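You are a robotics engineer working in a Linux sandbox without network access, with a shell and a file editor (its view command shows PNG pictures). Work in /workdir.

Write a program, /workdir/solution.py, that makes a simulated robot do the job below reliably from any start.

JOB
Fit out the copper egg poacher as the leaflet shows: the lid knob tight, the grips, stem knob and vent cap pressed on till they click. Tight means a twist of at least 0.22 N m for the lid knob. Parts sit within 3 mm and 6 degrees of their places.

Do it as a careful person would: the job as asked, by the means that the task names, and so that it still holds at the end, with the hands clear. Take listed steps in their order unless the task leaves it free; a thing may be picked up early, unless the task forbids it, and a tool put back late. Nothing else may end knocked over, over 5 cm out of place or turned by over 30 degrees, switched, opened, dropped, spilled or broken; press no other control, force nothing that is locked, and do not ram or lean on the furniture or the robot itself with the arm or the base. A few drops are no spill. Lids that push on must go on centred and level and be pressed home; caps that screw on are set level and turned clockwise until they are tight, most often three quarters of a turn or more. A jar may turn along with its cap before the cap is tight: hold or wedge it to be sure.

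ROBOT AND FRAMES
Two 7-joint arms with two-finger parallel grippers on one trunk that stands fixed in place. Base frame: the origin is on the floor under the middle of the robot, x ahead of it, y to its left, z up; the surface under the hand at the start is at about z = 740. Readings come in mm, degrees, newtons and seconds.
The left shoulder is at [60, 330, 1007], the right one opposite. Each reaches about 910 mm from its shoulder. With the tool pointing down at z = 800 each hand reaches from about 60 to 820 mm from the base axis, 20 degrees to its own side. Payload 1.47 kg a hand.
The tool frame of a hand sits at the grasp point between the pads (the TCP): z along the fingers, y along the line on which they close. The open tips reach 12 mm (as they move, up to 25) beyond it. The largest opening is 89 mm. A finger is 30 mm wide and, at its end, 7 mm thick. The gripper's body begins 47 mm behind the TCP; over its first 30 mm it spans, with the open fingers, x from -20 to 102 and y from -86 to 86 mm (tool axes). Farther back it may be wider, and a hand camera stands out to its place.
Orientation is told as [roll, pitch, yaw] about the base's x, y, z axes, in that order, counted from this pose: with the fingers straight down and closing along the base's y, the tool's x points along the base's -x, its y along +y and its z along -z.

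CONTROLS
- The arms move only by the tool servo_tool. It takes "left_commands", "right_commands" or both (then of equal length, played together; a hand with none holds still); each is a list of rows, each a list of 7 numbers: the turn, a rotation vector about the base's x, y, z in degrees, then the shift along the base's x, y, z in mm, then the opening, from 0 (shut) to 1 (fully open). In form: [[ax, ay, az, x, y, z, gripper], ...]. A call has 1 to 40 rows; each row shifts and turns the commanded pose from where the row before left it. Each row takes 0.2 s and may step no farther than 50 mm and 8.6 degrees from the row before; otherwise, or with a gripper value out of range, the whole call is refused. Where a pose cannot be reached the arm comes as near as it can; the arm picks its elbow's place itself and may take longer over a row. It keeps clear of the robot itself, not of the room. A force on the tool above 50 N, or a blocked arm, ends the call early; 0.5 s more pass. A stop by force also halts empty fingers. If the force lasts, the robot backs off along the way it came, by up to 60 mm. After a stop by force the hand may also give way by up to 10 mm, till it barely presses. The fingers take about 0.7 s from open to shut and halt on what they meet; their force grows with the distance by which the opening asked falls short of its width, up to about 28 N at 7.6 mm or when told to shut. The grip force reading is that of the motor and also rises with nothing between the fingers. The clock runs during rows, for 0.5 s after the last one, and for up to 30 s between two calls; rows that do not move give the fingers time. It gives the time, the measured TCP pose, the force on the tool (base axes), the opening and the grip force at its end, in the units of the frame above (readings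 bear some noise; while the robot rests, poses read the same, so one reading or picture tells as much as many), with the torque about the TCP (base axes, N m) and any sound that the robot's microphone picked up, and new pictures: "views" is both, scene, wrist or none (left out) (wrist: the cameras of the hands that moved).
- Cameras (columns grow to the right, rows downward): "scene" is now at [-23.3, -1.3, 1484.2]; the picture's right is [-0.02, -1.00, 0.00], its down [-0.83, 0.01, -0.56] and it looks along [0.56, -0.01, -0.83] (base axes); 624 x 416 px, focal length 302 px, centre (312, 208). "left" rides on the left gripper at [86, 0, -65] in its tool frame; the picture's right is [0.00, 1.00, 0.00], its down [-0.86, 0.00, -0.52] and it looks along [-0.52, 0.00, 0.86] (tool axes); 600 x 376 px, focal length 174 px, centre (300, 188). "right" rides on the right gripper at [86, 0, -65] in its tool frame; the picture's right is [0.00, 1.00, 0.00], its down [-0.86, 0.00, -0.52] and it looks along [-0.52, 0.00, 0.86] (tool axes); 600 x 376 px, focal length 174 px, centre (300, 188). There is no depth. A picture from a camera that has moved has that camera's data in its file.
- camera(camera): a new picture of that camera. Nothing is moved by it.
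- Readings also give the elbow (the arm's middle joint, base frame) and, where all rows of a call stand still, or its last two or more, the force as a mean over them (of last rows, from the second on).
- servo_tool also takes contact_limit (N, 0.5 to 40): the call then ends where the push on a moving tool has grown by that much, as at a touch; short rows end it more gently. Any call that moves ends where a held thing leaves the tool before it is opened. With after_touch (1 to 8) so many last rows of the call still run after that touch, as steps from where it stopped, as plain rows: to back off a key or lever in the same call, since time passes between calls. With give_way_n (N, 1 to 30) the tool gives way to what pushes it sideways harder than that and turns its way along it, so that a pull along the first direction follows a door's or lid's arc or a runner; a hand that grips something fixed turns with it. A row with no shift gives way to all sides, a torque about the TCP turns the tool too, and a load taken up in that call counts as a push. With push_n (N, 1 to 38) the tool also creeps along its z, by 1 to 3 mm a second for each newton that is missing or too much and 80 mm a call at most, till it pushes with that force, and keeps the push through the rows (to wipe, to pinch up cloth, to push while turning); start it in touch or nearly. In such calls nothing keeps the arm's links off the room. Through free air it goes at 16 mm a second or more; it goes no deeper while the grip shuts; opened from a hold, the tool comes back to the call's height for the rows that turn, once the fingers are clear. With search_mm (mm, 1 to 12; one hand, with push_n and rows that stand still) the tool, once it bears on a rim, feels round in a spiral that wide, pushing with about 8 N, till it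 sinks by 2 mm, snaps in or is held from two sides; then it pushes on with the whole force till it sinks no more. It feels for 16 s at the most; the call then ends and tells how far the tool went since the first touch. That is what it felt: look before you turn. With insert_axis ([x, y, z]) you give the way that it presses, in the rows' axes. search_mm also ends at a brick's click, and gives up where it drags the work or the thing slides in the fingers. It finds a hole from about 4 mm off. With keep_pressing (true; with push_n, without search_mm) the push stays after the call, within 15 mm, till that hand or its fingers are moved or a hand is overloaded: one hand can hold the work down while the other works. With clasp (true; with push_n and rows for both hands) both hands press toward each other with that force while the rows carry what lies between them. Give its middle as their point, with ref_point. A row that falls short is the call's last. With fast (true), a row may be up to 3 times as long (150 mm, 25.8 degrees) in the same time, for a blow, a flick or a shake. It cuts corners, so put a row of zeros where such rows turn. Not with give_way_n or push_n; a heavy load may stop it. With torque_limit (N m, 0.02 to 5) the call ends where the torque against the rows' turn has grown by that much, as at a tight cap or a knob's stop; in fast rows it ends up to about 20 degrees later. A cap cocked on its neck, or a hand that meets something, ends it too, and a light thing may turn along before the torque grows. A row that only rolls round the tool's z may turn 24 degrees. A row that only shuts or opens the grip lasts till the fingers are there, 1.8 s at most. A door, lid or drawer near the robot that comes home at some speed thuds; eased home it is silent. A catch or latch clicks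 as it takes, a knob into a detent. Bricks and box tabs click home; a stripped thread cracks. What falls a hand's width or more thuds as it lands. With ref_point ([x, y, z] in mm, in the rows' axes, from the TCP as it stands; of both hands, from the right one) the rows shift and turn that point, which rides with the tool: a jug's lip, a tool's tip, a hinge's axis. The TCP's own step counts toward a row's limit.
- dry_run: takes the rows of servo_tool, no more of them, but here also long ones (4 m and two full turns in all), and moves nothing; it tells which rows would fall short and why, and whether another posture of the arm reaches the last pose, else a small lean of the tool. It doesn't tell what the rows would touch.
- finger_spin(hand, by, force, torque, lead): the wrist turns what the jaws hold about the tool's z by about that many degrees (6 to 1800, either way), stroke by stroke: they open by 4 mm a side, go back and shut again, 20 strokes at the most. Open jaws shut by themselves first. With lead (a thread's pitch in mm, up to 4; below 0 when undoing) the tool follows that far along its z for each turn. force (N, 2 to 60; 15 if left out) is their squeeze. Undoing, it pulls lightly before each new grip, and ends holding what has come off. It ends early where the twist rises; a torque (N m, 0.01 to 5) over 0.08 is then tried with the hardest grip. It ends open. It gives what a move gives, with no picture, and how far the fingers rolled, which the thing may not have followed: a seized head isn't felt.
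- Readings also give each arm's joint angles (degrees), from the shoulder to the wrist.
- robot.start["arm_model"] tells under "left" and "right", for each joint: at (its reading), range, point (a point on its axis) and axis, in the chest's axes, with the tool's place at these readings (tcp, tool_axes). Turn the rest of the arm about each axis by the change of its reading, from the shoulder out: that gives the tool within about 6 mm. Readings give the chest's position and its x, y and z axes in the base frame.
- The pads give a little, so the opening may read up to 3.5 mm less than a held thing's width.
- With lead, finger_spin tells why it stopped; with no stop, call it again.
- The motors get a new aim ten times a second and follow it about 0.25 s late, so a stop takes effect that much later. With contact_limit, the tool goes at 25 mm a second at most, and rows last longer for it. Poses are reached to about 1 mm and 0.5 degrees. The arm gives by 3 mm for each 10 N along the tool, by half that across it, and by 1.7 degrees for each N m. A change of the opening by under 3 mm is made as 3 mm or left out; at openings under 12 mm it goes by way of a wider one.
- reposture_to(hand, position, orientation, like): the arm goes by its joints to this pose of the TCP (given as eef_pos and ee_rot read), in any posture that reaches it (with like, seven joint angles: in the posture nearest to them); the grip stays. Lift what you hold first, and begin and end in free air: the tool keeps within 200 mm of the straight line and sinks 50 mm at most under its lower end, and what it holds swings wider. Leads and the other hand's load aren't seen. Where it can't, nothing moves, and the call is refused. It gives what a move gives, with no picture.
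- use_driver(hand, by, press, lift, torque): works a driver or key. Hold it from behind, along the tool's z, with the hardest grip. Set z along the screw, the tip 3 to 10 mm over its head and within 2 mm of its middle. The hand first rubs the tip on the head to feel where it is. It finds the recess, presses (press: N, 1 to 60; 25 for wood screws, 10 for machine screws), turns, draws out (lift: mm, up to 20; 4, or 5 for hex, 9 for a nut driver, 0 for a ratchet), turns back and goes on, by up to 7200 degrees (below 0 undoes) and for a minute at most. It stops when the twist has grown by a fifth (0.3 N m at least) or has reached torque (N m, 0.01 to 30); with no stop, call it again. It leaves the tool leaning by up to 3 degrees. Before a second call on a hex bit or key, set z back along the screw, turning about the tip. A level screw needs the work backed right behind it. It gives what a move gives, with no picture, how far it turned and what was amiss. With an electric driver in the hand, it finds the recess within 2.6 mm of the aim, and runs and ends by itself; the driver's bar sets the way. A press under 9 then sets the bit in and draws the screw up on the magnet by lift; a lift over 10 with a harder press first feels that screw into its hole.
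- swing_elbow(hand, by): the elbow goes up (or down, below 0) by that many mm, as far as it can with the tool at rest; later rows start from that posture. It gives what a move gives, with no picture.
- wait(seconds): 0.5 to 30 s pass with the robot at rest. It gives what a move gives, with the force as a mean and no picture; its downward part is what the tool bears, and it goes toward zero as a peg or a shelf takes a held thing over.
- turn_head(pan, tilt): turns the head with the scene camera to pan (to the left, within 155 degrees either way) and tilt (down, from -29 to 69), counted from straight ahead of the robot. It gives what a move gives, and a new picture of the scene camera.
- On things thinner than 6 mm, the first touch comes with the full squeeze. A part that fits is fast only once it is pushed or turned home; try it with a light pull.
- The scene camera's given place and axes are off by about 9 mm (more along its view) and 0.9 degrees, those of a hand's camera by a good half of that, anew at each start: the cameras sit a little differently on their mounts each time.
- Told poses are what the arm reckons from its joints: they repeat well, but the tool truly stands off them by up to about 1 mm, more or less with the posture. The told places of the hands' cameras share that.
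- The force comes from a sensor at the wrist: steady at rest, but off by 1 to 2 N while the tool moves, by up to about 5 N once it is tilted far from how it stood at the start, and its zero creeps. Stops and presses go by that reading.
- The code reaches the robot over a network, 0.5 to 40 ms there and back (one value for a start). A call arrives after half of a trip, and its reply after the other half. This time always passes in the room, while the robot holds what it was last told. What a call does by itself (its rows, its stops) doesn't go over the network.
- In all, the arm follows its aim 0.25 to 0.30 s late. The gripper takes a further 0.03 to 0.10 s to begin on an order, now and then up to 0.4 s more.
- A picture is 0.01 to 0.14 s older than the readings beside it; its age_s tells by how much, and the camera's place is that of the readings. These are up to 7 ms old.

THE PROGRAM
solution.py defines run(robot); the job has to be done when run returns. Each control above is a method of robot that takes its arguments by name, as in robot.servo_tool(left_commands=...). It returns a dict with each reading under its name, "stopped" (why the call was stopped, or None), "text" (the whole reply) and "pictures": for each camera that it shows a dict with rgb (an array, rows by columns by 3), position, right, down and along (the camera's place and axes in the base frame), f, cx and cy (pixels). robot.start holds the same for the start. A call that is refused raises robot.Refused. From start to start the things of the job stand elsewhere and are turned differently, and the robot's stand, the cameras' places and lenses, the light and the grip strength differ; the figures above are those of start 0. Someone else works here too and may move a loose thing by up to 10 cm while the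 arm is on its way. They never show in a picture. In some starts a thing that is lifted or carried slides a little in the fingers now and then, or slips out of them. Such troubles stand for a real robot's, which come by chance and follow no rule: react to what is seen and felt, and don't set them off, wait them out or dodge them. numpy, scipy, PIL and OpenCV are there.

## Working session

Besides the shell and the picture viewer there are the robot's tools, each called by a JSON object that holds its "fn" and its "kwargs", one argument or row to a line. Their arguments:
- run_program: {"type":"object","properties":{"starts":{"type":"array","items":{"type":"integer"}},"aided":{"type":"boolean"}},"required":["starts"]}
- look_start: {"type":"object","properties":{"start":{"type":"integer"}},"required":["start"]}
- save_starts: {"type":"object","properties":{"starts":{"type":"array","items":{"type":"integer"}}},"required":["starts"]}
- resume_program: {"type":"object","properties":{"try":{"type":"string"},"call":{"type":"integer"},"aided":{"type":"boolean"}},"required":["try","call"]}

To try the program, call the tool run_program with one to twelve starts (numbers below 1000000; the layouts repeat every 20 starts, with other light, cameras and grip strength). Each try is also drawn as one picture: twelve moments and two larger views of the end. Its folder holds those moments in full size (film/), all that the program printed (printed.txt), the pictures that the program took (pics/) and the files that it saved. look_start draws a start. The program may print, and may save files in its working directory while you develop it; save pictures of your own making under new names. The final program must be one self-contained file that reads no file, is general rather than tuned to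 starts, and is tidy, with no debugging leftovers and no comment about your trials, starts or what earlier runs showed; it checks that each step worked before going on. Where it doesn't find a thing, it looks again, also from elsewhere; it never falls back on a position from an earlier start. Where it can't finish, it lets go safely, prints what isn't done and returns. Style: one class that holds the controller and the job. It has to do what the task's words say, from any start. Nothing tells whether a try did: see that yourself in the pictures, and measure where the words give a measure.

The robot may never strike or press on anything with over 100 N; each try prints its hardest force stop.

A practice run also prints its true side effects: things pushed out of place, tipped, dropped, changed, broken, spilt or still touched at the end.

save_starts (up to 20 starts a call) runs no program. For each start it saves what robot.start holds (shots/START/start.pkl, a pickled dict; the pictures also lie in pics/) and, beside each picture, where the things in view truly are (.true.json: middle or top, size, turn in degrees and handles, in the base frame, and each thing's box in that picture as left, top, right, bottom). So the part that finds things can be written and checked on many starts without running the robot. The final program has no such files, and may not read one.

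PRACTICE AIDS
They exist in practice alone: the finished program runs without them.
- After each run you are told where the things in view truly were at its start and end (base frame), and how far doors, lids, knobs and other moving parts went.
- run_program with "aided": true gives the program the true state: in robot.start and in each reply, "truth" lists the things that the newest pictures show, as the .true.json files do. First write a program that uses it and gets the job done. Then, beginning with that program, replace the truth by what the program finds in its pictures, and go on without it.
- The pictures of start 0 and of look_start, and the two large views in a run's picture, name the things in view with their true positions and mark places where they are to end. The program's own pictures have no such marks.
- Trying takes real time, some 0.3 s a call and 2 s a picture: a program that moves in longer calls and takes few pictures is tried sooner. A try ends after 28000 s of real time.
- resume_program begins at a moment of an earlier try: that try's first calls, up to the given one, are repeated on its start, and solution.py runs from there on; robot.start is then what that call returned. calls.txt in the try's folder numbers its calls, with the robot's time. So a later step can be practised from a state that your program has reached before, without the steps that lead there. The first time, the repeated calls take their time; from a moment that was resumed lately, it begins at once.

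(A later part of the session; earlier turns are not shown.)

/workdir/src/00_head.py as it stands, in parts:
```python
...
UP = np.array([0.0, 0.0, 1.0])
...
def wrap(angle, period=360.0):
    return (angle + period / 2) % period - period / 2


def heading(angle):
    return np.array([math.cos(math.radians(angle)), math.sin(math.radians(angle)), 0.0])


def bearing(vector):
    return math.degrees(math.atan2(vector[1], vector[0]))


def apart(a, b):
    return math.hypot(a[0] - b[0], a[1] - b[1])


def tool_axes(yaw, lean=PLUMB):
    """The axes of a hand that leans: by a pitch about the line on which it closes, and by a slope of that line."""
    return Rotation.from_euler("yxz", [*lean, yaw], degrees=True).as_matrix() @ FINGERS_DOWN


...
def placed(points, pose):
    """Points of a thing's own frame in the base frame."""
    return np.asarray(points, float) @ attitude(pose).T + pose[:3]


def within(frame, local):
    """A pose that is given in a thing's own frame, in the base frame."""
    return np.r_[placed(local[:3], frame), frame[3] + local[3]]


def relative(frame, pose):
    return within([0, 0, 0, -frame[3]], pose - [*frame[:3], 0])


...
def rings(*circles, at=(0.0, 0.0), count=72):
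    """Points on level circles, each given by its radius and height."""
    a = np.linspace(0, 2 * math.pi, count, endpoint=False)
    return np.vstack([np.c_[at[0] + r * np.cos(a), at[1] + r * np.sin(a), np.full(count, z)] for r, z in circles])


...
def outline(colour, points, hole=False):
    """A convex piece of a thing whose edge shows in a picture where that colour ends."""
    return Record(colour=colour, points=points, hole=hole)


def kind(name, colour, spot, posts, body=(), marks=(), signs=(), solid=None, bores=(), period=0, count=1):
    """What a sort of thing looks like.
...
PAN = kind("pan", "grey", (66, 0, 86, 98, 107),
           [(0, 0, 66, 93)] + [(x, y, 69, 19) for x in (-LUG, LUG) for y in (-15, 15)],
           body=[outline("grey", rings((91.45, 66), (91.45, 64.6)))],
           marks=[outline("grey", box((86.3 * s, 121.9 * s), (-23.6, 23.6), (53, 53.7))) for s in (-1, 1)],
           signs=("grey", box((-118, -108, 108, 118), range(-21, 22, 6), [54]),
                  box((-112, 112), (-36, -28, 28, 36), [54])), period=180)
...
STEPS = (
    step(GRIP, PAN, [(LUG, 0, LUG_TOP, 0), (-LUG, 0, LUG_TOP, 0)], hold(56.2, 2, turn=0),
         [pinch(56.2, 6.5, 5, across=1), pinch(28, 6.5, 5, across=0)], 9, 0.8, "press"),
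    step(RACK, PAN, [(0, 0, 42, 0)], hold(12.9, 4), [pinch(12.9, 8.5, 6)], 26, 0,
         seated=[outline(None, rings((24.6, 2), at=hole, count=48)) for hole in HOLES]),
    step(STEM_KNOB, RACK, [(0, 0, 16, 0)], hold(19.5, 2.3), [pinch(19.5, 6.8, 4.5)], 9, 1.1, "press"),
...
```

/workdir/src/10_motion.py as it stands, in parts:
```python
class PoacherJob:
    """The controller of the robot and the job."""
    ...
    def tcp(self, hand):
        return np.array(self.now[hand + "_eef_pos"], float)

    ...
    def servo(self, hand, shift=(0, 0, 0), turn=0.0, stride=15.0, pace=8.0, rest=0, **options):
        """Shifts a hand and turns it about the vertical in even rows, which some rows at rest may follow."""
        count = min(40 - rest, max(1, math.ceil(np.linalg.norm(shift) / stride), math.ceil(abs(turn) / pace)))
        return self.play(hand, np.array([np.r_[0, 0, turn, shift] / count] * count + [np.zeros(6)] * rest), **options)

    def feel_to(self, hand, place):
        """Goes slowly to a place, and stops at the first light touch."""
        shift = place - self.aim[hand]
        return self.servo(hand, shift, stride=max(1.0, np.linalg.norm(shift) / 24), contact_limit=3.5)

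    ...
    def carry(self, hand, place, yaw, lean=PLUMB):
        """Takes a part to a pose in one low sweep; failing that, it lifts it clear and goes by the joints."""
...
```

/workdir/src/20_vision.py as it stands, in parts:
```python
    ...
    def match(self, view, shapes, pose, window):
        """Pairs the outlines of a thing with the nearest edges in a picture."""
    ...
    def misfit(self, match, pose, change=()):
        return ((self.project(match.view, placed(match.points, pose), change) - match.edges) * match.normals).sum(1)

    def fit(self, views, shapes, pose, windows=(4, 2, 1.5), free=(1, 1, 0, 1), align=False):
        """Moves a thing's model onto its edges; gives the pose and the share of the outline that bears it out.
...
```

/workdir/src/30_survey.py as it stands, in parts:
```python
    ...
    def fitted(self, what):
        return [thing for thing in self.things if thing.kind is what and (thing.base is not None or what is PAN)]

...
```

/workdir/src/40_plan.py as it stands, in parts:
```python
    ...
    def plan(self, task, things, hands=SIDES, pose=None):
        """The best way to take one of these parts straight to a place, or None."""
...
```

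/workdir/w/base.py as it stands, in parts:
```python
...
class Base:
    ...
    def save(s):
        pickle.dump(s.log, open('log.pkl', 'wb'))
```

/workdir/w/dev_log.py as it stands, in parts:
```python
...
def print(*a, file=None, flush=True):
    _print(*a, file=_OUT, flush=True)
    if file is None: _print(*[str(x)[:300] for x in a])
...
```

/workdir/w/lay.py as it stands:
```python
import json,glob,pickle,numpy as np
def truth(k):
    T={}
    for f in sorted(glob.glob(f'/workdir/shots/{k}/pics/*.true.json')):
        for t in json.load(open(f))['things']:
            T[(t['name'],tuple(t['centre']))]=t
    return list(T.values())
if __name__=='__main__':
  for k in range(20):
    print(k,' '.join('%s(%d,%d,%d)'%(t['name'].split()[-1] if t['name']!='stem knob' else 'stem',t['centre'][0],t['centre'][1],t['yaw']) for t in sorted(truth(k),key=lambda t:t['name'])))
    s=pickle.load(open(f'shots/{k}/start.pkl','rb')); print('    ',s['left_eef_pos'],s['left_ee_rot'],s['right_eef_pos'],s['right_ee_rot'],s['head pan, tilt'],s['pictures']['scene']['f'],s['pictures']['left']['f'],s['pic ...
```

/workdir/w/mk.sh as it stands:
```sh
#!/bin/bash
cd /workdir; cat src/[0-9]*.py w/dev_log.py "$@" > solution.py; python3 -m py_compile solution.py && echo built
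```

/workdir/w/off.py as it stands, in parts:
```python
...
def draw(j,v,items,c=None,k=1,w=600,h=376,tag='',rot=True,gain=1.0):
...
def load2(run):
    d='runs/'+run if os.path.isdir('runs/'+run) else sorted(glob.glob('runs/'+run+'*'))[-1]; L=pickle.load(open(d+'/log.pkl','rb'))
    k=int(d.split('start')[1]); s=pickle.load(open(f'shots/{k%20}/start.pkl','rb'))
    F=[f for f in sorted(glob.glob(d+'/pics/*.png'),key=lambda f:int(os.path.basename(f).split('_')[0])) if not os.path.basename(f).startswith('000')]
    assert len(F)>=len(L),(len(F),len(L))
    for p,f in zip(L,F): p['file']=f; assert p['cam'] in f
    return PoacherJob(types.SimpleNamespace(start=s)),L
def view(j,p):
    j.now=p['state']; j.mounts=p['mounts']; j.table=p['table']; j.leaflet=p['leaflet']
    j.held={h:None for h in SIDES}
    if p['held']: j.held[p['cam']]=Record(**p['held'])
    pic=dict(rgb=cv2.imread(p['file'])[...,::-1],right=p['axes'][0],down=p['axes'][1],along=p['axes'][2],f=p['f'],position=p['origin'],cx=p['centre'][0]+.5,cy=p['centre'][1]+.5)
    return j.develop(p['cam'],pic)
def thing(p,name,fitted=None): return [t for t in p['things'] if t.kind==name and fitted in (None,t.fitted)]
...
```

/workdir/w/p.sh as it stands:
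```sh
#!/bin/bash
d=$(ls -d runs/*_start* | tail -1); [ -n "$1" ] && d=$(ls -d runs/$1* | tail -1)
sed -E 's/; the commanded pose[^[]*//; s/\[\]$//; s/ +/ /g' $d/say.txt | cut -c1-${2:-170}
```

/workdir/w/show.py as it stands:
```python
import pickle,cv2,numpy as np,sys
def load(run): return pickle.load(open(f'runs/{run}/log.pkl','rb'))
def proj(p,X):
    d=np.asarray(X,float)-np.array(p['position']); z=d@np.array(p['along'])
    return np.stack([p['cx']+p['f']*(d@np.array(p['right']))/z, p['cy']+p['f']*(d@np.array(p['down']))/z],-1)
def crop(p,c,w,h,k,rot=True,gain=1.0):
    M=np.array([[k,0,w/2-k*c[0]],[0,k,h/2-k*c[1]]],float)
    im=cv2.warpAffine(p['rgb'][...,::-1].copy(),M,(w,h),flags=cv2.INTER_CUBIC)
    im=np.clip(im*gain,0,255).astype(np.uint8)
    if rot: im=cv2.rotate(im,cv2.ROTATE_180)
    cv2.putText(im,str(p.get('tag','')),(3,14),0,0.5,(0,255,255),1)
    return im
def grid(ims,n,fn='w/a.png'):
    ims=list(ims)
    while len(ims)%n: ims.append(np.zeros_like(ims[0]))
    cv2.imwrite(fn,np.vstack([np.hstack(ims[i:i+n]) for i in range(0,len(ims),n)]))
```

```bash
cd /workdir; for s in 120 122 126 127 129; do echo "--- $s"; w/p.sh 049_start$s 140 | sed -n '/== lid call/,$p' | grep -E "lid \[|tighten|pressed|took|SEARCH \[| in \[|TRUED" | cut -d' ' -f4- ; done
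```

```text
--- 120
took lid right [ 520.94 -397.47 740. 260.13] yaw 180 lean 0 0 off [ 0.34 -0. 49.6 ] w 13.5
in [ 0.34 -0.42 -0.1 ] F [-0.7 -0.2 -2.1] j3 18
sits lid [ 0.2 0.8 0. -0.2] 0.96 true [-0. -1. 0. 0.]
sits lid [ 0. 0.8 0. -0.1] 0.96 true [-0. -1. 0. 0.]
took collar right [ 521.57 -231.94 740. -0.57] yaw 120 lean 0 0 off [ 0.41 0. 25.1 ] w 40.8
in [0.29 0.6 0.5 ] F [-0.5 -0.1 0.6] j3 10
sits lid [ 0. 0.8 0. -0.8] 0.96 true [-0. -1. 0. 0.]
took lid knob right [ 355.92 -333.54 740. -0.29] yaw 180 lean 0 0 off [-0.18 0. 33.3 ] w 33.5
in [-0.21 -0.06 3.4 ] F [-0.6 -0.1 0.7] j3 17
tighten False (0.0, 15) [487.3 -42.8 863.1] y-23.5 F[-1.7 -3.5 15.1] T0.26 w33.2
tighten True (0.02, 18) [487.2 -42.6 863.4] y-6.0 F[-4.3 -4.2 17.3] T0.33 w33.5
sits lid [-0.5 2.1 0. -1.2] 0.96 true [-0.1 -2. 0. -1. ]
sits lid [-0.4 2.2 0. -1.4] 0.95 true [-0.1 -2. 0. -1. ]
took vent cap right [ 450.29 -214.39 740. 11.34] yaw 90 lean 0 0 off [ 0.19 -0. 26.6 ] w 14.8
in [0.02 0.5 0.5 ] F [-0.6 -0.1 0.5] j3 6
pressed [487.3 -84.1 849.9] y90.0 F[-3.9 -1.9 11.1] T0.02 w14.8
sits lid [-0.3 2.3 0. -1.1] 0.95 true [-0.1 -2. 0. -1. ]
--- 122
took lid right [ 483.6 -169.03 740. 269.65] yaw 300 lean 0 0 off [ 0.34 -0. 50. ] w 13.9
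in [0.1 0.13 0.2 ] F [-0.1 -0.5 -2.1] j3 2
sits lid [ 0. -0.2 0. 0.3] 0.97 true [0.1 1. 0. 0. ]
sits lid [ 0. -0.2 0. -0. ] 0.96 true [0.1 1. 0. 0. ]
took collar right [ 304.57 -154.7 740. 1.2 ] yaw 210 lean 0 0 off [-0.42 -0. 25.9 ] w 41.5
in [-0.14 0.47 0.1 ] F [ 0.5 -0.3 0.1] j3 7
sits lid [-0.7 -0.2 0. -0. ] 0.95 true [0.1 1. 0. 0. ]
took lid knob right [ 288.84 -266.1 740. 0. ] yaw 180 lean 0 0 off [-0.06 0. 33.8 ] w 34.1
in [-0.33 -0.08 3.9 ] F [ 0.5 -0.6 0. ] j3 15
tighten True (0.01, 15) [463.2 164.7 866.4] y7.7 F[-3.5 -5.3 15.7] T0.30 w33.1
sits lid [-1.5 -0.4 0. -1.6] 0.95 true [ 1. -0.1 0. -1. ]
sits lid [-1.3 -0.7 0. -1.7] 0.94 true [ 1. -0.1 0. -1. ]
sits lid [-1.3 -0.7 0. -1.9] 0.92 true [ 1. -0.1 0. -1. ]
took vent cap left [ 244.39 -268.11 740. 0. ] yaw 120 lean 0 0 off [ 0.02 -0. 26.8 ] w 14.9
in [ 0.19 -0.32 0.7 ] F [-0.7 0.1 -0.8] j3 -18
pressed [423.6 161.3 850.4] y-175.6 F[-5.1 1.3 9.7] T-0.01 w14.9
sits lid [-1.3 -0.7 0. -1.7] 0.97 true [ 1. -0.1 0. -1. ]
--- 126
took lid right [ 505.68 -270.55 740. 349.3 ] yaw 210 lean 0 0 off [-0.77 0. 50.1 ] w 13.9
in [0.84 0.09 0.4 ] F [-0.2 0. -2.3] j3 8
sits lid [0.1 1.6 0. 2.7] 0.96 true [ 0.1 -1. 0. 3. ]
OFF turned lid [0.1 1.5 0. 3.7] 0.91 true [ 0.1 -1. 0. 3. ]
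OFF turned lid [-0.1 1.5 0. 3.8] 0.94 true [ 0.1 -1. 0. 3. ]
took lid left [487.52 44.86 800. 267.51 0. 0. ] yaw 0 lean 0 0 off [ 0.28 -0. 49.3 ] w 13.9
leads lid [364. 234. 746. 0.43] [316. 270. 818. 0.17] [268. 234. 746. 0.09] [478.05 60.89 746. 0.02]
identify lid [364. 234. 746.] [349. 243. 739. 312. -0. -0.] tilt 0 sc 0.95 true err [-0.2 -0.6 -0.7] tilt 0
took lid left [348.91 243.25 740. 311.97] yaw 180 lean 0 0 off [-0.59 -0. 49.6 ] w 13.9
in [-0.04 -0.28 0.1 ] F [-0.4 0.1 -2.2] j3 9
sits lid [ 1.1 -0.1 0. -0.7] 0.94 true [-1. -0.1 0. -1. ]
sits lid [ 1. -0.1 0. -1.1] 0.91 true [-1. -0.1 0. -1. ]
took collar right [ 290.37 -224.71 740. 3.17] yaw 210 lean 0 0 off [-0.31 -0. 26.4 ] w 41.5
in [0.23 0.28 0.9 ] F [-0.2 -0.3 0. ] j3 9
sits lid [ 1.1 -0. 0. -0.9] 0.92 true [-1. -0.1 0. -1. ]
took lid knob right [ 339.6 -318.83 740. 9.61] yaw 180 lean 0 0 off [-0.2 0. 34.6] w 33.7
in [ 0.51 -0.19 4.3 ] F [-0.5 -0.2 0.5] j3 17
tighten True (-0.02, 15) [488.2 45.9 865.5] y-10.2 F[-1.9 -1.5 13.4] T0.30 w33.3
sits lid [-0.2 2.3 0. -0.5] 0.92 true [ 0.2 -2. 0. -1. ]
sits lid [-0.1 2.2 0. -0.7] 0.92 true [ 0.2 -2. 0. -1. ]
took vent cap right [ 285.19 -441.85 740. -1.76] yaw 210 lean 0 0 off [-0.51 -0. 27.2 ] w 15.0
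in [0.05 0.25 4.6 ] F [-1.2 -0.4 -0.1] j3 25
pressed [483.4 4.5 850.4] y-96.8 F[-5.1 -4.3 10.1] T-0.01 w15.0
sits lid [-0.2 0.3 0. 0.4] 0.93 true [ 0.2 -2. 0. 0. ]
--- 127
took lid right [ 597.3 -361.24 740. 90.4 ] yaw 60 lean 0 0 off [ 0.28 -0. 50.1 ] w 14.0
in [-0.02 -0.26 0. ] F [ 0.3 -0.3 -2.7] j3 34
sits lid [0.3 0.2 0. 0.2] 0.89 true [0. 0. 0. 0.]
sits lid [-0.2 0.1 0. 0.4] 0.96 true [0. 0. 0. 0.]
took collar right [ 398.19 -452.25 740. -1.8 ] yaw 150 lean 0 0 off [ 0.02 0. 24.8 ] w 41.6
in [ 0.09 -0.25 0.5 ] F [ 0.1 -0.4 0.3] j3 24
sits lid [-0.2 0.3 0. 0.3] 0.95 true [0. 0. 0. 0.]
took lid knob right [ 329.61 -290.04 740. -7. ] yaw 180 lean 0 0 off [ 0.21 -0. 33.5 ] w 33.5
in [ 0.17 -0.42 3.8 ] F [0.4 0. 0.2] j3 10
tighten True (-0.01, 15) [518.4 -91.6 867. ] y-16.8 F[-4.4 -2.6 15.1] T0.28 w34.0
sits lid [-0.1 2.2 0. 0.2] 0.95 true [ 0.2 -3. 0. 1. ]
sits lid [0.5 2.5 0. 0.6] 0.90 true [ 0.2 -3. 0. 1. ]
took vent cap right [ 344.39 -380.65 740. -0.16] yaw 240 lean 0 0 off [ 0.03 -0. 27.5 ] w 14.9
in [-0.04 -0.14 0.6 ] F [ 0.5 -0.1 0.8] j3 14
pressed [ 518.9 -134.2 851.3] y-91.8 F[-4. -2.2 10. ] T0.00 w14.9
sits lid [ 0.5 2.8 0. -0.1] 0.92 true [ 0.2 -3. 0. 1. ]
--- 129
took lid right [ 714.97 -224.71 740. 69.64] yaw 90 lean 0 0 off [ 0.21 0. 50.8 ] w 14.1
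in [0.06 0.18 0. ] F [-0.6 -0.4 -1.5] j3 34
sits lid [-0.5 0.4 0. -0.4] 0.96 true [-1.1 0.9 0. 0. ]
sits lid [-0.8 0.4 0. -0.5] 0.96 true [ -1.1 0.9 0. 360. ]
took collar right [ 475.98 -153.11 740. 25.13] yaw 150 lean 0 0 off [-0.36 0. 24.7 ] w 42.0
in [0.41 0.11 0.1 ] F [-0.4 0. 1.2] j3 4
sits lid [-1.2 0.4 0. -0.9] 0.94 true [ -1.1 0.9 0. 360. ]
took lid knob right [ 549.83 -423.62 740. 0. ] yaw 150 lean 0 0 off [-0.24 -0. 33.5 ] w 34.0
SEARCH [ 0.3 0.3 -5.9] [-2. 6.2 7.6] None 
in [0.61 0.38 3.1 ] F [-2. 6.2 7.6] j3 15
tighten True (0.01, 15) [621.8 22. 865.3] y-18.6 F[-4.2 -4.1 15.6] T0.32 w33.2
OFF turned lid [-1.1 0.8 0. 4.7] 0.95 true [ -2.1 0.8 0. 365. ]
OFF turned lid [-1.2 1.2 0. 6.5] 0.81 true [ -2.1 0.8 0. 365. ]
TRUED UP lid
sits lid [-1.2 1.5 0. -0.2] 0.84 true [-2.2 1.8 0. -1. ]
sits lid [-0.8 1.5 0. -1.4] 0.88 true [ -2.2 1.8 0. 359. ]
took vent cap right [ 565.09 -349.11 740. 3.68] yaw 240 lean 0 0 off [ 0.12 0. 26.8 ] w 14.8
in [ 0.04 -0.39 0.9 ] F [-1. -0.4 1.4] j3 11
pressed [617.4 -19.3 850.9] y-96.6 F[-6. -3.3 9.9] T0.00 w14.8
sits lid [-0.8 1.8 0. -1.8] 0.86 true [ -1.2 1.9 0. 359. ]
```

```bash
cd /workdir; w/p.sh 049_start121 175 | grep -vE "poacher \[|pressed|survey|sits|egg cup" | head -60; for s in 122 130; do echo; w/p.sh 049_start$s 175 | grep -B4 -A3 setback | grep -v survey; done
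```

```text
 0 #0 == side grip call 0
 58 #15 == side grip call 33 lost side grip
 58 #15 == side grip call 33
 92 #19 took side grip right [392.35 42.19 740. 137.14] yaw 317 lean 0 0 off [-0.54 -0. 24.8 ] w 55.9
 92 #19 ! stopped in row 8 (right hand): the held thing left the tool[] [442.9, -107.8, 842.3]
setback: the side grip slipped out of the right hand
 97 #19 == side grip call 48 lost side grip
 104 #21 == side grip call 53 lost side grip
 116 #25 leads side grip [406. -36. 746. 0.25] [382. -54. 746. 0.23] [ 328. -114. 752. 0.22] [328. -36. 746. 0.2]
 128 #31 identify side grip [406. -36. 746.] [389. -45. 740. 121. -2. -1.] tilt 2 sc 0.98 true err [-0.4 -0.4 0.5] tilt 0
 128 #31 == side grip call 73
 161 #35 took side grip right [388.71 -44.58 740. 120.69] yaw 301 lean 0 0 off [-0.04 -0. 24.5 ] w 55.9
 186 #36 SEARCH [ 2.4 2.3 -2.2] [-2.8 -0.5 7.7] None 
 204 #36 SEARCH [ 2.4 1.9 -0.3] [-2.3 -1.2 7.4] None 
setback: the side grip doesn't go in
 205 #36 == side grip call 94
 215 #36 set down [380. -10. 740. 120.69] yaw 301 pitch 0
 215 #36 == side grip call 99 lost side grip
 223 #38 == side grip call 105 lost side grip
 241 #42 leads side grip [394. 0. 746. 0.32] [370. -24. 746. 0.3] [520. -78. 746. 0.19] [400. 204. 746. 0.17]
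 256 #48 identify side grip [394. 0. 746.] [379. -10. 740. -60. -2. -1.] tilt 2 sc 0.94 true err [-0.6 0.2 0.6] tilt 0
 256 #48 == side grip call 127
 284 #52 took side grip right [379.4 -9.96 740. 120.28] yaw 300 lean 0 0 off [-0.06 0. 24.5 ] w 55.9
 292 #53 in [0.21 0.27 4.2 ] F [0.2 0.5 0.5] j3 -8
 309 #55 == side grip call 154
 342 #59 took side grip left [707.33 47.72 740. 32.29] yaw 32 lean 0 0 off [-0.29 0. 24.8 ] w 55.9
 368 #60 SEARCH [ 1.9 2. -0.4] [-5.3 1.4 9.5] None 
 386 #60 SEARCH [ 2.3 3.8 -0.2] [-2.8 -2.8 9. ] None 
setback: the side grip doesn't go in
 388 #60 == side grip call 178
 399 #60 set down [695. 80. 740. 32.29] yaw 32 pitch 0
 399 #60 == side grip call 183 lost side grip
 409 #62 == side grip call 189 lost side grip
 427 #66 leads side grip [706. 66. 746. 0.33] [694.91 94.34 746. 0.3 ] [694.91 76.34 770. 0.22] [604. 60. 746. 0.21]
 443 #72 identify side grip [706. 66. 746.] [695. 79. 741. 33. -0. 0.] tilt 0 sc 0.99 true err [ 0.5 -0.5 1.2] tilt 0
 443 #72 == side grip call 211
 473 #76 took side grip left [695.43 79.83 740. 32.52] yaw 33 lean 0 0 off [-0.15 -0. 24.6 ] w 55.9
 482 #77 in [-0.07 -0.56 1.2 ] F [ 0.1 -0.4 -0.1] j3 -7
 499 #79 == rack call 237
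 525 #83 took rack left [637.71 254.77 740. 16.86] yaw 180 lean 0 0 off [-0.09 -0. 29.9 ] w 12.9
 536 #84 in [ 0.47 -0.2 0. ] F [ 0.3 -0.2 1.6] j3 10
 548 #86 == stem knob call 259
 575 #90 took stem knob left [587.53 386.31 740. 0.84] yaw 180 lean 0 0 off [-0.17 0. 27.1 ] w 20.0
 585 #91 in [-0.16 -0.15 1.2 ] F [ 0.8 -0.4 0.4] j3 14
 635 #98 in [ 0.11 -0.25 0.5 ] F [ 0.5 -0.2 2.1] j3 6
 681 #105 in [ 0.06 -0.17 0.2 ] F [ 0.6 -0.2 1.1] j3 6
 728 #112 in [-0.28 0.11 0.1 ] F [ 0.9 -0.5 0.1] j3 3
 776 #119 in [ 0.12 -0.35 0.4 ] F [ 0.8 -0.9 -0.1] j3 13
 787 #121 == lid call 370
 818 #125 took lid right [ 550.54 -304.53 740. 265.9 ] yaw 210 lean 0 0 off [-0.07 0. 50. ] w 13.7
 818 #125 ! stopped in row 7 (right hand): the held thing left the tool[] [577.3, -185.8, 882.5]
setback: the lid slipped out of the right hand
 822 #125 == lid call 386 lost lid
 834 #129 leads lid [ 580. -258. 746. 0.46] [ 544. -210. 818. 0.2] [ 496. -294. 746. 0.13]
 852 #135 identify lid [ 580. -258. 746.] [ 564. -255. 740. 267. 0. 0.] tilt 0 sc 0.91 true err [-0.6 -0.1 0. ] tilt 0
 852 #135 == lid call 407
 868 #137 == lid call 411
 896 #141 took lid right [ 564.44 -254.94 740. 265.63] yaw 210 lean 0 0 off [-0.25 -0. 49.2 ] w 13.7
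setback: the lid slid in the right hand
 899 #141 == lid call 424

 793 #107 == vent cap call 358
 804 #109 poacher [465.13 165.39 800. 184.67] d [0.22 1.19 0. 0.03] 0.94
 804 #109 sits lid [-1.3 -0.7 0. -1.7] 0.94 true [ 1. -0.1 0. -1. ]
 817 #111 == vent cap call 369 lost vent cap
setback: it found no way there; nothing moved
 830 #114 == vent cap call 378
 838 #116 poacher [465.79 165.17 800. 185.2 ] d [ 0.66 -0.22 0. 0.52] 0.95
 838 #116 == vent cap call 382

 120 #20 pressed [400.5 -84.2 818.2] y-91.3 F[-3.5 -1.7 17.6] T0.15 w55.9
 131 #22 poacher [401.95 28.08 740. 89.32] d [ 0.71 -1.92 0. 0.92] 0.72
 131 #22 == side grip call 59
 141 #24 poacher [402.31 29.16 740. 89.33] d [0.36 1.08 0. 0.01] 0.85
setback: the right hand can't get a look at [244. 341. 755.]
 143 #24 == side grip call 64
 153 #26 poacher [401.9 27.23 740. 89.25] d [-0.41 -1.92 0. -0.08] 0.85
 153 #26 == side grip call 69
--
 794 #98 sits lid [ 1.3 2. 0. -0.1] 0.96 true [-0.9 -2. 0. 0. ]
 794 #98 == vent cap call 345
 804 #100 poacher [405.13 24.78 800. 268.31] d [-0.04 -0.25 0. 0.08] 0.93
 804 #100 sits lid [ 1.7 2. 0. -0.2] 0.93 true [-0.9 -2. 0. 0. ]
setback: there is no clear way for the left hand
 819 #102 == vent cap call 356
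 835 #104 poacher [404.97 25.1 800. 267.91] d [-0.16 0.32 0. -0.35] 0.95
 835 #104 == vent cap call 361
```

```bash
cd /workdir; export OMP_NUM_THREADS=1 OPENBLAS_NUM_THREADS=1; cat > w/g1.py <<'EOF'
exec(open('w/off.py').read())
j,L=load2('049_start121')
ims=[]
for i in (31,32,35,55,56,59):
    p=L[i]; v=view(j,p); pan=thing(L[i+2 if not p['held'] else i],'pan')[0].pose
    lug=min((within(pan,pl) for pl in STEPS[0].places),key=lambda g:apart(g,p['state'][p['cam']+'_eef_pos']))
    ims.append(draw(j,v,[(PAN.body+PAN.marks,pan)],lug[:3],k=3,w=420,h=330,tag=str(i),gain=1.3))
cv2.imwrite('w/o.png',np.vstack([np.hstack(ims[:3]),np.hstack(ims[3:])]))
EOF
python3 w/g1.py
```

```text
(no output)
```

View /workdir/w/o.png

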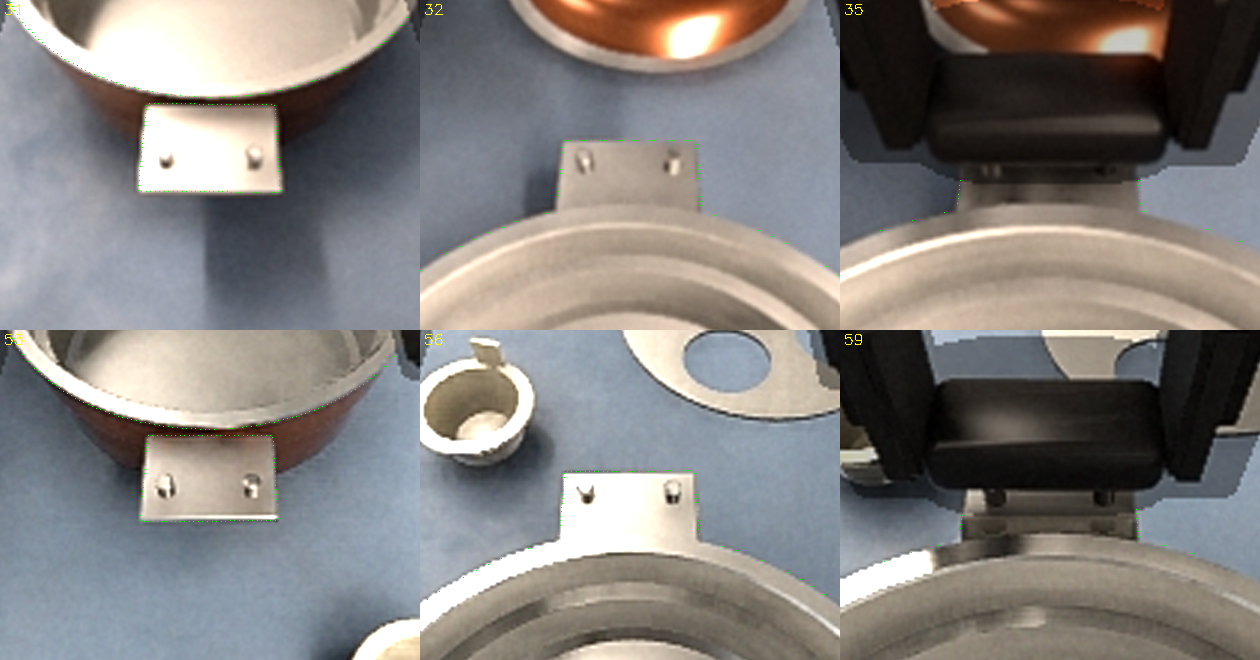

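```bash
cd /workdir; export OMP_NUM_THREADS=1 OPENBLAS_NUM_THREADS=1; cat > w/g2.py <<'EOF'
exec(open('w/off.py').read())
import re
rows=[]
for d in sorted(glob.glob('runs/0[34]*')):
    if not os.path.exists(d+'/say.txt'): continue
    S=open(d+'/say.txt').read().splitlines()
    try: j,L=load2(os.path.basename(d))
    except Exception: continue
    for k,l in enumerate(S):
        if 'took side grip' not in l: continue
        n=int(re.search(r'#(\d+)',l)[1]); nxt=[]
        for m in S[k+1:k+9]:
            if '==' in m: break
            nxt.append(m)
        t=' '.join(nxt)
        if not(' in [' in t or "doesn't go" in t) or n>=len(L) or not L[n]['held']: continue
        ns=t.count('SEARCH [')
        p=L[n]; hand=p['cam']; pan=thing(p,'pan')[0].pose; tcp=np.array(p['state'][hand+'_eef_pos'])
        pl=min(STEPS[0].places,key=lambda pl:apart(within(pan,pl),tcp)); goal=within(pan,pl)
        if any(L[i]['cam']!=hand or apart(L[i]['state'][hand+'_eef_pos'],goal)>90 for i in (n-4,n-3)): continue
        mark=min(PAN.marks,key=lambda s:apart(s.points.mean(0),pl))
        sh=[outline('grey',placed(mark.points-pl[:3],[0,0,0,0]))]
        vs=[view(j,L[i]) for i in (n-4,n-3)]
        a,s=j.fit(vs,sh,goal,(3,2,1.5,1.5),align=True)
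        v=view(j,p); yaw=p['state'][hand+'_ee_rot'][2]
        fr=np.r_[goal[:3],yaw]
        e=relative(fr,a); e[3]=wrap(a[3]-goal[3])
        j.held[hand]=None; v.open[:]=1
        T=[x for x in p['truth'] or [] if x['name']=='side grip']; P=[x for x in p['truth'] or [] if x['name']=='copper pan']
        tg=min(T,key=lambda x:apart(x['centre'],tcp),default=None)
        te=relative(fr,np.r_[tg['centre'],0])[:2] if tg else [np.nan]*2
        tl=relative(fr,min((within(np.r_[P[0]['centre'],P[0]['yaw']],q) for q in STEPS[0].places),key=lambda g:apart(g,tcp)))[:2] if P else [np.nan]*2
        rows.append((ns,*e[[0,1,3]],s,*te,*tl,apart(tcp,j.arms[hand].point[0]),p['state'][hand+'_joint angles'][2]))
        if ns: print(d[5:],hand[0],'S',ns,'F' if "doesn't" in t else ' ','local',e[[0,1,3]].round(1),'%.2f'%s,'grip',np.round(te,1),'lug',np.round(tl,1),'r %.0f j3 %.0f'%rows[-1][-2:], re.findall(r'SEARCH (\[[^]]*\])',t)[0])
R=np.array(rows); np.save('w/g2.npy',R)
for m in (R[:,0]==0,R[:,0]>0):
    print(m.sum(),'mean',np.nanmean(R[m],0).round(2),'\n   rms',np.sqrt(np.nanmean(R[m]**2,0)).round(2))
EOF
python3 w/g2.py
```

```text
036_start3 l S 1   local [ 0.1 -0.1  0.1] 0.67 grip [-1.6  0.6] lug [1.5 0.7] r 441 j3 -2 [ 2.6 -2.6 -6.9]
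037_start12 r S 1   local [-0.1 -0.  -0.7] 0.65 grip [ 0. -0.] lug [-1. -0.] r 474 j3 4 [-0.5 -0.4 -5.8]
037_start13 l S 1   local [-0.1  0.1 -0.4] 0.71 grip [ 0.2 -0.4] lug [-0.9  0.6] r 558 j3 -14 [-1.1 -1.2 -5.6]
038_start14 l S 1   local [-0.2 -0.  -0.5] 0.66 grip [ 1.  -0.7] lug [-1.1 -0.7] r 568 j3 -10 [-2.2 -2.6 -6.8]
038_start15 l S 1   local [-0.2  0.2 -0. ] 0.69 grip [-3.  -0.3] lug [-1.   1.8] r 403 j3 -10 [-2.3  3.  -6.9]
038_start15 r S 1   local [-0.3 -0.  -0.7] 0.67 grip [0.3 0.2] lug [-0.7  0.2] r 448 j3 -3 [ 0.7  0.6 -6.6]
038_start17 l S 1   local [ 0.2  0.1 -0.7] 0.65 grip [-0.1 -1.1] lug [-0.1 -0.2] r 609 j3 -3 [-3.4  1.3 -8.5]
040_start14 l S 1   local [-0.2  0.  -0.2] 0.72 grip [ 0.2 -0.1] lug [-1.  -0.1] r 568 j3 -9 [-2.2 -1.1 -6.7]
040_start2 l S 1   local [-0.3 -0.   0.9] 0.71 grip [ 0.6 -0.8] lug [-0.5 -1. ] r 346 j3 8 [-2.1 -0.2 -5.5]
040_start2 l S 1   local [0.1 0.  0. ] 0.59 grip [-0.9  1. ] lug [ 1.6 -1. ] r 541 j3 -26 [-2.3  4.5 -6.6]
040_start5 r S 1   local [ 0.3  0.1 -0.5] 0.72 grip [-0.4  0.6] lug [ 0.6 -0.4] r 383 j3 7 [ 1.4 -3.3 -5.4]
040_start5 l S 1   local [-0.2 -0.  -0.2] 0.68 grip [ 0.4 -0.2] lug [-0.6 -0.2] r 460 j3 5 [ 1.8 -3.2 -5.5]
041_start13 l S 1   local [-0.1  0.1 -0.1] 0.70 grip [ 0.1 -0.4] lug [-0.9  0.6] r 558 j3 -14 [-1.5 -1.9 -5.9]
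042_start10 l S 1   local [-0.2  0.   0.2] 0.74 grip [-0.8 -0.2] lug [-0.8 -1.2] r 388 j3 34 [-1.2  0.2 -5.7]
042_start13 r S 1   local [-0.1  0.  -0.2] 0.69 grip [0.  0.2] lug [-1.1  0.3] r 601 j3 -3 [ 1.   2.8 -2.4]
048_start13 l S 1   local [ 0.1 -0.  -0.4] 0.67 grip [0.3 0.6] lug [1.4 1.6] r 682 j3 2 [ 1.3  3.9 -6.6]
048_start3 l S 1   local [-0.1  0.   1.1] 0.60 grip [1.  0.1] lug [-0.1 -0.3] r 594 j3 -5 [-0.4  1.2 -6.3]
049_start120 l S 1   local [-0.2 -0.  -0.4] 0.65 grip [ 1.  -0.3] lug [-1.  -1.3] r 498 j3 -16 [ 0.4 -1.4 -6.7]
049_start120 r S 1   local [ 0.1 -0.  -0.2] 0.74 grip [-0.3  0.5] lug [-1.3  1.5] r 458 j3 -4 [ 2.6  2.7 -5.6]
049_start121 r S 2 F local [-0.  -0.  -0.1] 0.67 grip [0.1 0.2] lug [-0.9  0.2] r 542 j3 -6 [ 2.4  2.3 -2.2]
049_start121 l S 2 F local [-0.4 -0.   0. ] 0.72 grip [-0.5  0.7] lug [-1.5  0.6] r 557 j3 -9 [ 1.9  2.  -0.4]
049_start122 l S 1   local [ 0.  -0.   0.4] 0.68 grip [0.3 0.9] lug [1.4 1.1] r 538 j3 -6 [-2.4 -2.4 -6.6]
049_start124 l S 1   local [-0.2 -0.  -0.1] 0.75 grip [ 0.1 -0.4] lug [-1.9 -1.5] r 384 j3 12 [-0.9 -1.2 -6.8]
049_start125 r S 1   local [ 0.2 -0.   0.2] 0.74 grip [ 1. -0.] lug [1.  0.9] r 443 j3 8 [-1.7 -0.6 -5.6]
049_start125 r S 1   local [ 0.3 -0.1  0.4] 0.54 grip [0.2 0.5] lug [-0.8  0.5] r 344 j3 7 [ 0.2  0.3 -6.1]
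049_start126 r S 1   local [-0.1 -0.  -0.5] 0.65 grip [-0.3  0.1] lug [-0.9  0.4] r 489 j3 -5 [ 1.6  2.9 -5.8]
049_start126 r S 1   local [ 0.1 -0.   0.1] 0.63 grip [0.  0.3] lug [ 0.4 -0.8] r 652 j3 -8 [ 0.9  1.4 -5.2]
049_start127 l S 1   local [-0.2  0.   0.2] 0.72 grip [0.4 0.3] lug [-1.6  0.3] r 550 j3 10 [ 0.6 -0.4 -6.8]
049_start127 r S 1   local [-0.2 -0.  -1. ] 0.70 grip [ 0.1 -0.2] lug [-0.9 -0.2] r 469 j3 -2 [ 1.  -2.8 -5.3]
049_start130 r S 1   local [-0.1  0.  -0.4] 0.68 grip [ 0.  -0.1] lug [-1.  -1.1] r 419 j3 21 [ 1.7 -2.4 -5.8]
28 mean [  0.    -0.13   0.    -0.46   0.68   0.13   0.1   -0.41   0.18 477.92  -0.14] 
   rms [  0.     0.23   0.08   0.66   0.68   0.55   0.57   0.84   0.73 485.34  14.03]
30 mean [  1.07  -0.08   0.    -0.13   0.68  -0.01   0.06  -0.46   0.05 498.93  -1.26] 
   rms [  1.1    0.2    0.06   0.47   0.68   0.79   0.49   1.06   0.86 506.63  11.58]
```

```bash
cd /workdir; cat > w/dev_m.py <<'EOF'

_li = PoacherJob.lower_in
_N = [0]
def _li2(self, hand, task, plan):
    load = self.held[hand]
    goal = within(self.fitted(task.base)[0].pose, plan.place)
    yaw = plan.yaw + wrap(goal[3] - load.turn - plan.yaw, task.kind.period)
    seat = goal[:3] - tool_axes(yaw) @ load.offset
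    self.carry(hand, seat + (task.entry + 10) * UP, yaw)
    out = heading(bearing(goal - self.fitted(PAN)[0].pose)); side = np.cross(UP, out)
    print('MAP', hand, 'out', out.round(1), 'toolx', heading(yaw).round(1), 'arm', heading(bearing(seat - self.arms[hand].point[0])).round(1))
    for a, b in [(0, 0), (1, 0), (-1, 0), (0, 1), (0, -1), (2, 0), (-2, 0), (0, 2), (0, -2), (0, 0)]:
        p = seat + a * out + b * side
        self.servo(hand, p + 13 * UP - self.aim[hand], stride=5)
        self.feel_to(hand, p + 3 * UP)
        d = self.tcp(hand) - seat; F = np.array(self.now[hand + '_wrist_force'])
        print('%d %d: at %.1f %.1f z %.1f F %.1f %.1f %.1f' % (a, b, d @ out, d @ side, d[2], F @ out, F @ side, F[2]))
        self.servo(hand, (seat[2] + 13 - self.aim[hand][2]) * UP)
    _N[0] += 1
    if _N[0] == 2: raise SystemError('done')
    self.servo(hand, seat + 19 * UP - self.aim[hand])
    return _li(self, hand, task, plan)
PoacherJob.lower_in = _li2
EOF
w/mk.sh w/dev_m.py
```

```text
built
```

{"fn": "run_program", "kwargs": {
  "starts": [126,127],
  "aided": true
}}

```text
start 126: the program ran to its end; ended at 578 s after 306 calls; force stops 0; side effects: pan grip0 is still touched; picture: runs/050_start126/film.png
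truly, at the start (base frame, mm): copper pan middle [487.0, 40.0, 773.0], turned 84.0 degrees; cup rack middle [665.0, 324.0, 752.0], turned -178.0 degrees; egg cup middle [422.0, 279.0, 761.0], turned -145.0 degrees; egg cup middle [403.0, 374.0, 761.0], turned -65.0 degrees; egg cup middle [315.0, 306.0, 761.0], turned -1.0 degrees; egg cup middle [319.0, 173.0, 761.0], turned 120.0 degrees; copper lid middle [505.0, -270.0, 762.0], turned -10.0 degrees; brass knob collar middle [290.0, -225.0, 744.0], turned -129.0 degrees; side grip middle [331.0, 51.0, 747.0], turned 151.0 degrees; side grip middle [285.0, -112.0, 747.0], turned -60.0 degrees; stem knob middle [334.0, 463.0, 747.0], turned -106.0 degrees; lid knob middle [339.0, -319.0, 753.0], turned 54.0 degrees; vent cap middle [284.0, -442.0, 747.0], turned 107.0 degrees; leaflet middle [744.0, -67.0, 873.0], turned -90.0 degrees
truly, at the end (base frame, mm): copper pan middle [486.0, 41.0, 773.0], turned 82.0 degrees; cup rack middle [665.0, 324.0, 752.0], turned -178.0 degrees; egg cup middle [422.0, 279.0, 761.0], turned -145.0 degrees; egg cup middle [403.0, 374.0, 761.0], turned -65.0 degrees; egg cup middle [315.0, 306.0, 761.0], turned -1.0 degrees; egg cup middle [319.0, 173.0, 761.0], turned 120.0 degrees; copper lid middle [505.0, -270.0, 762.0], turned -10.0 degrees; brass knob collar middle [290.0, -225.0, 744.0], turned -129.0 degrees; side grip middle [470.0, -71.0, 814.0], turned 82.0 degrees; side grip middle [501.0, 152.0, 802.0], turned 83.0 degrees; stem knob middle [334.0, 463.0, 747.0], turned -106.0 degrees; lid knob middle [339.0, -319.0, 753.0], turned 54.0 degrees; vent cap middle [284.0, -442.0, 747.0], turned 107.0 degrees; leaflet middle [744.0, -67.0, 873.0], turned -90.0 degrees
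setback: the side grip slipped out of the right hand
MAP left out [0.1 1.  0. ] toolx [0.1 1.  0. ] arm [ 0.9 -0.4  0. ]
0 0: at -0.8 0.0 z 6.8 F -0.5 -0.2 -0.4
1 0: at 1.5 -0.3 z 8.2 F -0.6 -0.1 0.2
-1 0: at -0.6 0.5 z 2.3 F -0.5 -0.5 -0.2
0 1: at -0.1 1.2 z 6.7 F -1.5 -0.5 -0.3
0 -1: at -0.0 -1.3 z 7.8 F -0.1 -0.3 0.5
2 0: at 2.4 0.5 z 8.1 F -0.2 0.2 0.8
-2 0: at -1.8 -0.2 z 7.9 F 0.3 0.1 0.2
0 2: at -0.3 2.1 z 6.7 F 0.1 0.0 0.1
0 -2: at 0.3 -1.9 z 8.1 F -0.2 -0.0 0.1
0 0: at -0.0 -0.4 z 8.1 F -0.1 0.5 0.4
MAP right out [-0.1 -1.   0. ] toolx [-0.1 -1.   0. ] arm [0.8 0.5 0. ]
0 0: at 0.3 0.4 z 8.0 F 0.3 -0.5 0.2
1 0: at 0.3 -0.1 z 8.0 F 0.4 -0.4 0.3
-1 0: at -1.1 -0.2 z 2.9 F -0.1 -0.7 -0.1
0 1: at 0.6 1.0 z 7.9 F 0.2 -0.3 0.3
0 -1: at -0.7 -1.1 z 7.0 F -0.4 -0.4 -0.4
2 0: at 2.0 -0.2 z 7.9 F -0.2 -0.5 0.2
-2 0: at -1.8 0.2 z 6.9 F 0.2 -0.5 -0.1
0 2: at -0.2 2.2 z 7.9 F 0.0 -0.2 0.0
0 -2: at 0.0 -1.7 z 7.8 F -0.3 -0.2 0.0
0 0: at 0.1 -0.6 z 3.2 F -2.4 0.2 -0.3
Traceback (most recent call last):
  File "solution.py", line 1958, in advance
    self.fit_part(task, plan)
    ~~~~~~~~~~~~~^^^^^^^^^^^^
  File "solution.py", line 1919, in fit_part
    seat = self.lower_in(hand, task, plan)
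  File "solution.py", line 2153, in _li2
    if _N[0] == 2: raise SystemE
cpu 87

start 127: the program ran to its end; ended at 263 s after 141 calls; force stops 0; side effects: pan grip1 is still touched; picture: runs/050_start127/film.png
truly, at the start (base frame, mm): copper pan middle [517.0, -90.0, 773.0], turned -90.0 degrees; cup rack middle [720.0, 253.0, 752.0], turned -94.0 degrees; egg cup middle [398.0, 162.0, 761.0], turned -11.0 degrees; egg cup middle [356.0, 9.0, 761.0], turned 86.0 degrees; egg cup middle [499.0, 444.0, 761.0], turned 128.0 degrees; egg cup middle [678.0, -38.0, 761.0], turned 5.0 degrees; copper lid middle [598.0, -362.0, 762.0], turned 91.0 degrees; brass knob collar middle [399.0, -453.0, 744.0], turned 112.0 degrees; side grip middle [537.0, 179.0, 747.0], turned -49.0 degrees; side grip middle [505.0, 94.0, 747.0], turned -120.0 degrees; stem knob middle [606.0, 102.0, 747.0], turned -43.0 degrees; lid knob middle [330.0, -290.0, 753.0], turned 174.0 degrees; vent cap middle [345.0, -381.0, 747.0], turned -166.0 degrees
truly, at the end (base frame, mm): copper pan middle [516.0, -91.0, 773.0], turned -92.0 degrees; cup rack middle [720.0, 253.0, 752.0], turned -94.0 degrees; egg cup middle [398.0, 162.0, 761.0], turned -11.0 degrees; egg cup middle [356.0, 9.0, 761.0], turned 86.0 degrees; egg cup middle [499.0, 444.0, 761.0], turned 128.0 degrees; egg cup middle [678.0, -38.0, 761.0], turned 5.0 degrees; copper lid middle [598.0, -362.0, 762.0], turned 91.0 degrees; brass knob collar middle [399.0, -453.0, 744.0], turned 112.0 degrees; side grip middle [520.0, 21.0, 802.0], turned -91.0 degrees; side grip middle [514.0, -203.0, 815.0], turned -91.0 degrees; stem knob middle [606.0, 102.0, 747.0], turned -43.0 degrees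; lid knob middle [330.0, -290.0, 753.0], turned 174.0 degrees; vent cap middle [345.0, -381.0, 747.0], turned -166.0 degrees; leaflet middle [836.0, -112.0, 873.0], turned -86.0 degrees
MAP left out [-0.  1.  0.] toolx [-0.  1.  0.] arm [ 0.8 -0.6  0. ]
0 0: at -0.6 -0.2 z 6.9 F -0.6 0.0 0.3
1 0: at 1.2 -0.3 z 7.7 F -0.3 0.1 0.5
-1 0: at -0.8 0.7 z 3.3 F -0.4 0.2 0.0
0 1: at -0.5 1.4 z 7.0 F -1.4 -0.3 0.5
0 -1: at 0.8 -1.2 z 7.9 F -0.1 0.5 0.8
2 0: at 1.8 -0.0 z 7.8 F -0.1 0.6 1.0
-2 0: at -1.5 0.0 z 3.4 F -0.4 0.2 -0.2
0 2: at 0.0 2.4 z 7.7 F -0.5 0.0 0.2
0 -2: at 0.2 -1.7 z 7.8 F -0.4 -0.1 0.3
0 0: at -0.6 0.1 z 6.5 F -0.2 0.6 0.0
MAP right out [-0. -1.  0.] toolx [-0. -1.  0.] arm [1.  0.3 0. ]
0 0: at -0.3 -0.1 z 4.1 F -2.0 -0.6 0.0
1 0: at 0.5 0.2 z 6.6 F -0.0 0.1 -0.3
-1 0: at -0.4 -0.3 z 3.0 F -0.0 0.3 -0.3
0 1: at 0.6 0.9 z 7.6 F -0.2 -0.5 -0.1
0 -1: at -0.0 -0.7 z 3.1 F -0.1 0.6 -0.3
2 0: at 2.3 0.4 z 8.1 F -0.1 -0.3 0.3
-2 0: at -2.4 -0.0 z 8.0 F -0.0 0.2 0.3
0 2: at -0.1 1.9 z 7.9 F 0.1 0.2 0.1
0 -2: at 0.0 -2.5 z 3.1 F -0.2 0.8 -0.4
0 0: at 0.1 0.2 z 7.8 F -0.4 -0.1 0.0
Traceback (most recent call last):
  File "solution.py", line 1958, in advance
    self.fit_part(task, plan)
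    ~~~~~~~~~~~~~^^^^^^^^^^^^
  File "solution.py", line 1919, in fit_part
    seat = self.lower_in(hand, task, plan)
  File "solution.py", line 2153, in _li2
    if _N[0] == 2: raise SystemE
cpu 40
```

```bash
cd /workdir; export OMP_NUM_THREADS=1 OPENBLAS_NUM_THREADS=1; cat > w/g3.py <<'EOF'
exec(open('w/off.py').read())
import re
rows=[]; ims=[]
for d in sorted(glob.glob('runs/049*')):
    S=open(d+'/say.txt').read().splitlines()
    j,L=load2(os.path.basename(d))
    for k,l in enumerate(S):
        if 'took side grip' not in l: continue
        n=int(re.search(r'#(\d+)',l)[1])
        if n>=len(L) or not L[n]['held']: continue
        p=L[n]; hand=p['cam']; pan=thing(p,'pan')[0].pose; tcp=np.array(p['state'][hand+'_eef_pos'])
        pl=min(STEPS[0].places,key=lambda pl:apart(within(pan,pl),tcp)); goal=within(pan,pl)
        if any(L[i]['cam']!=hand or apart(L[i]['state'][hand+'_eef_pos'],goal)>90 for i in (n-4,n-3)): continue
        out=heading(bearing(goal-pan))
        P=[x for i in (n-4,n-3) for x in L[i]['truth'] if x['name']=='copper pan'][0]; tc=np.r_[P['centre'][:2],740]
        r=[(pan[:3]-tc)@out]
        for sh,free,al in ((PAN.body,(1,1,0,0),True),(PAN.body,(1,1,0,0),False),(PAN.body,(1,1,1,0),False),(PAN.body+PAN.marks,(1,1,0,1),False)):
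            vs=[view(j,L[i]) for i in (n-4,n-3)]
            a,s=j.fit(vs,sh,pan,(3,2,1.5,1.5),free,align=al); r.append((a[:3]-tc)@out)
        vs=[view(j,L[i]) for i in (n-4,n-3)]
        a,s=j.fit(vs,PAN.body+PAN.marks,pan,(3,2,1.5,1.5),align=True)
        res=[]
        for v in sorted(vs,key=lambda v:(v.origin-pan[:3])@out):
            m=j.match(v,PAN.body+PAN.marks,a,2); e=j.misfit(m,a); x=m.points[:,0]*np.sign(pl[0]); rr=np.hypot(*m.points[:,:2].T)
            for sel in ((x>121)&(abs(m.points[:,1])<20),(x>60)&(rr<92),(x<-60)&(rr<92),(abs(x)<40),(x>95)&(x<119)):
                res.append(np.median(e[sel]) if sel.sum()>3 else np.nan)
        rows.append(r+res)
        if len(ims)<6:
            for v in vs: ims.append(draw(j,v,[([outline(None,rings((2.5,54),(2.5,62),at=(pl[0],y),count=16)) for y in (-15,15)]+PAN.marks+PAN.body,a)],goal[:3],k=6,w=420,h=330))
R=np.array(rows); print('pose, rim align, rim, rim+z, all noalign | inner cam: lug end, near rim, far rim, side rim, lug sides | outer cam'); print(np.nanmean(R,0).round(2)); print(np.nanstd(R,0).round(2)); print(np.isfinite(R).sum(0))
cv2.imwrite('w/o.png',np.vstack([np.hstack(ims[::2]),np.hstack(ims[1::2])]))
EOF
python3 w/g3.py 2>&1 | grep -v Warn
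```

```text
  R=np.array(rows); print('pose, rim align, rim, rim+z, all noalign | inner cam: lug end, near rim, far rim, side rim, lug sides | outer cam'); print(np.nanmean(R,0).round(2)); print(np.nanstd(R,0).round(2)); print(np.isfinite(R).sum(0))
  var = nanvar(a, axis=axis, dtype=dtype, out=out, ddof=ddof,
pose, rim align, rim, rim+z, all noalign | inner cam: lug end, near rim, far rim, side rim, lug sides | outer cam
[0.94 0.73 0.65 0.61 0.88 0.53 0.24  nan 0.32 0.41 0.31 0.38  nan 0.43 0.17]
[0.47 0.54 0.65 0.62 0.5  0.24 0.13  nan 0.12 0.32 0.46 0.1   nan 0.28 0.17]
[22 22 22 22 22 22 22  0 22 22 22 22  0 19 22]
```

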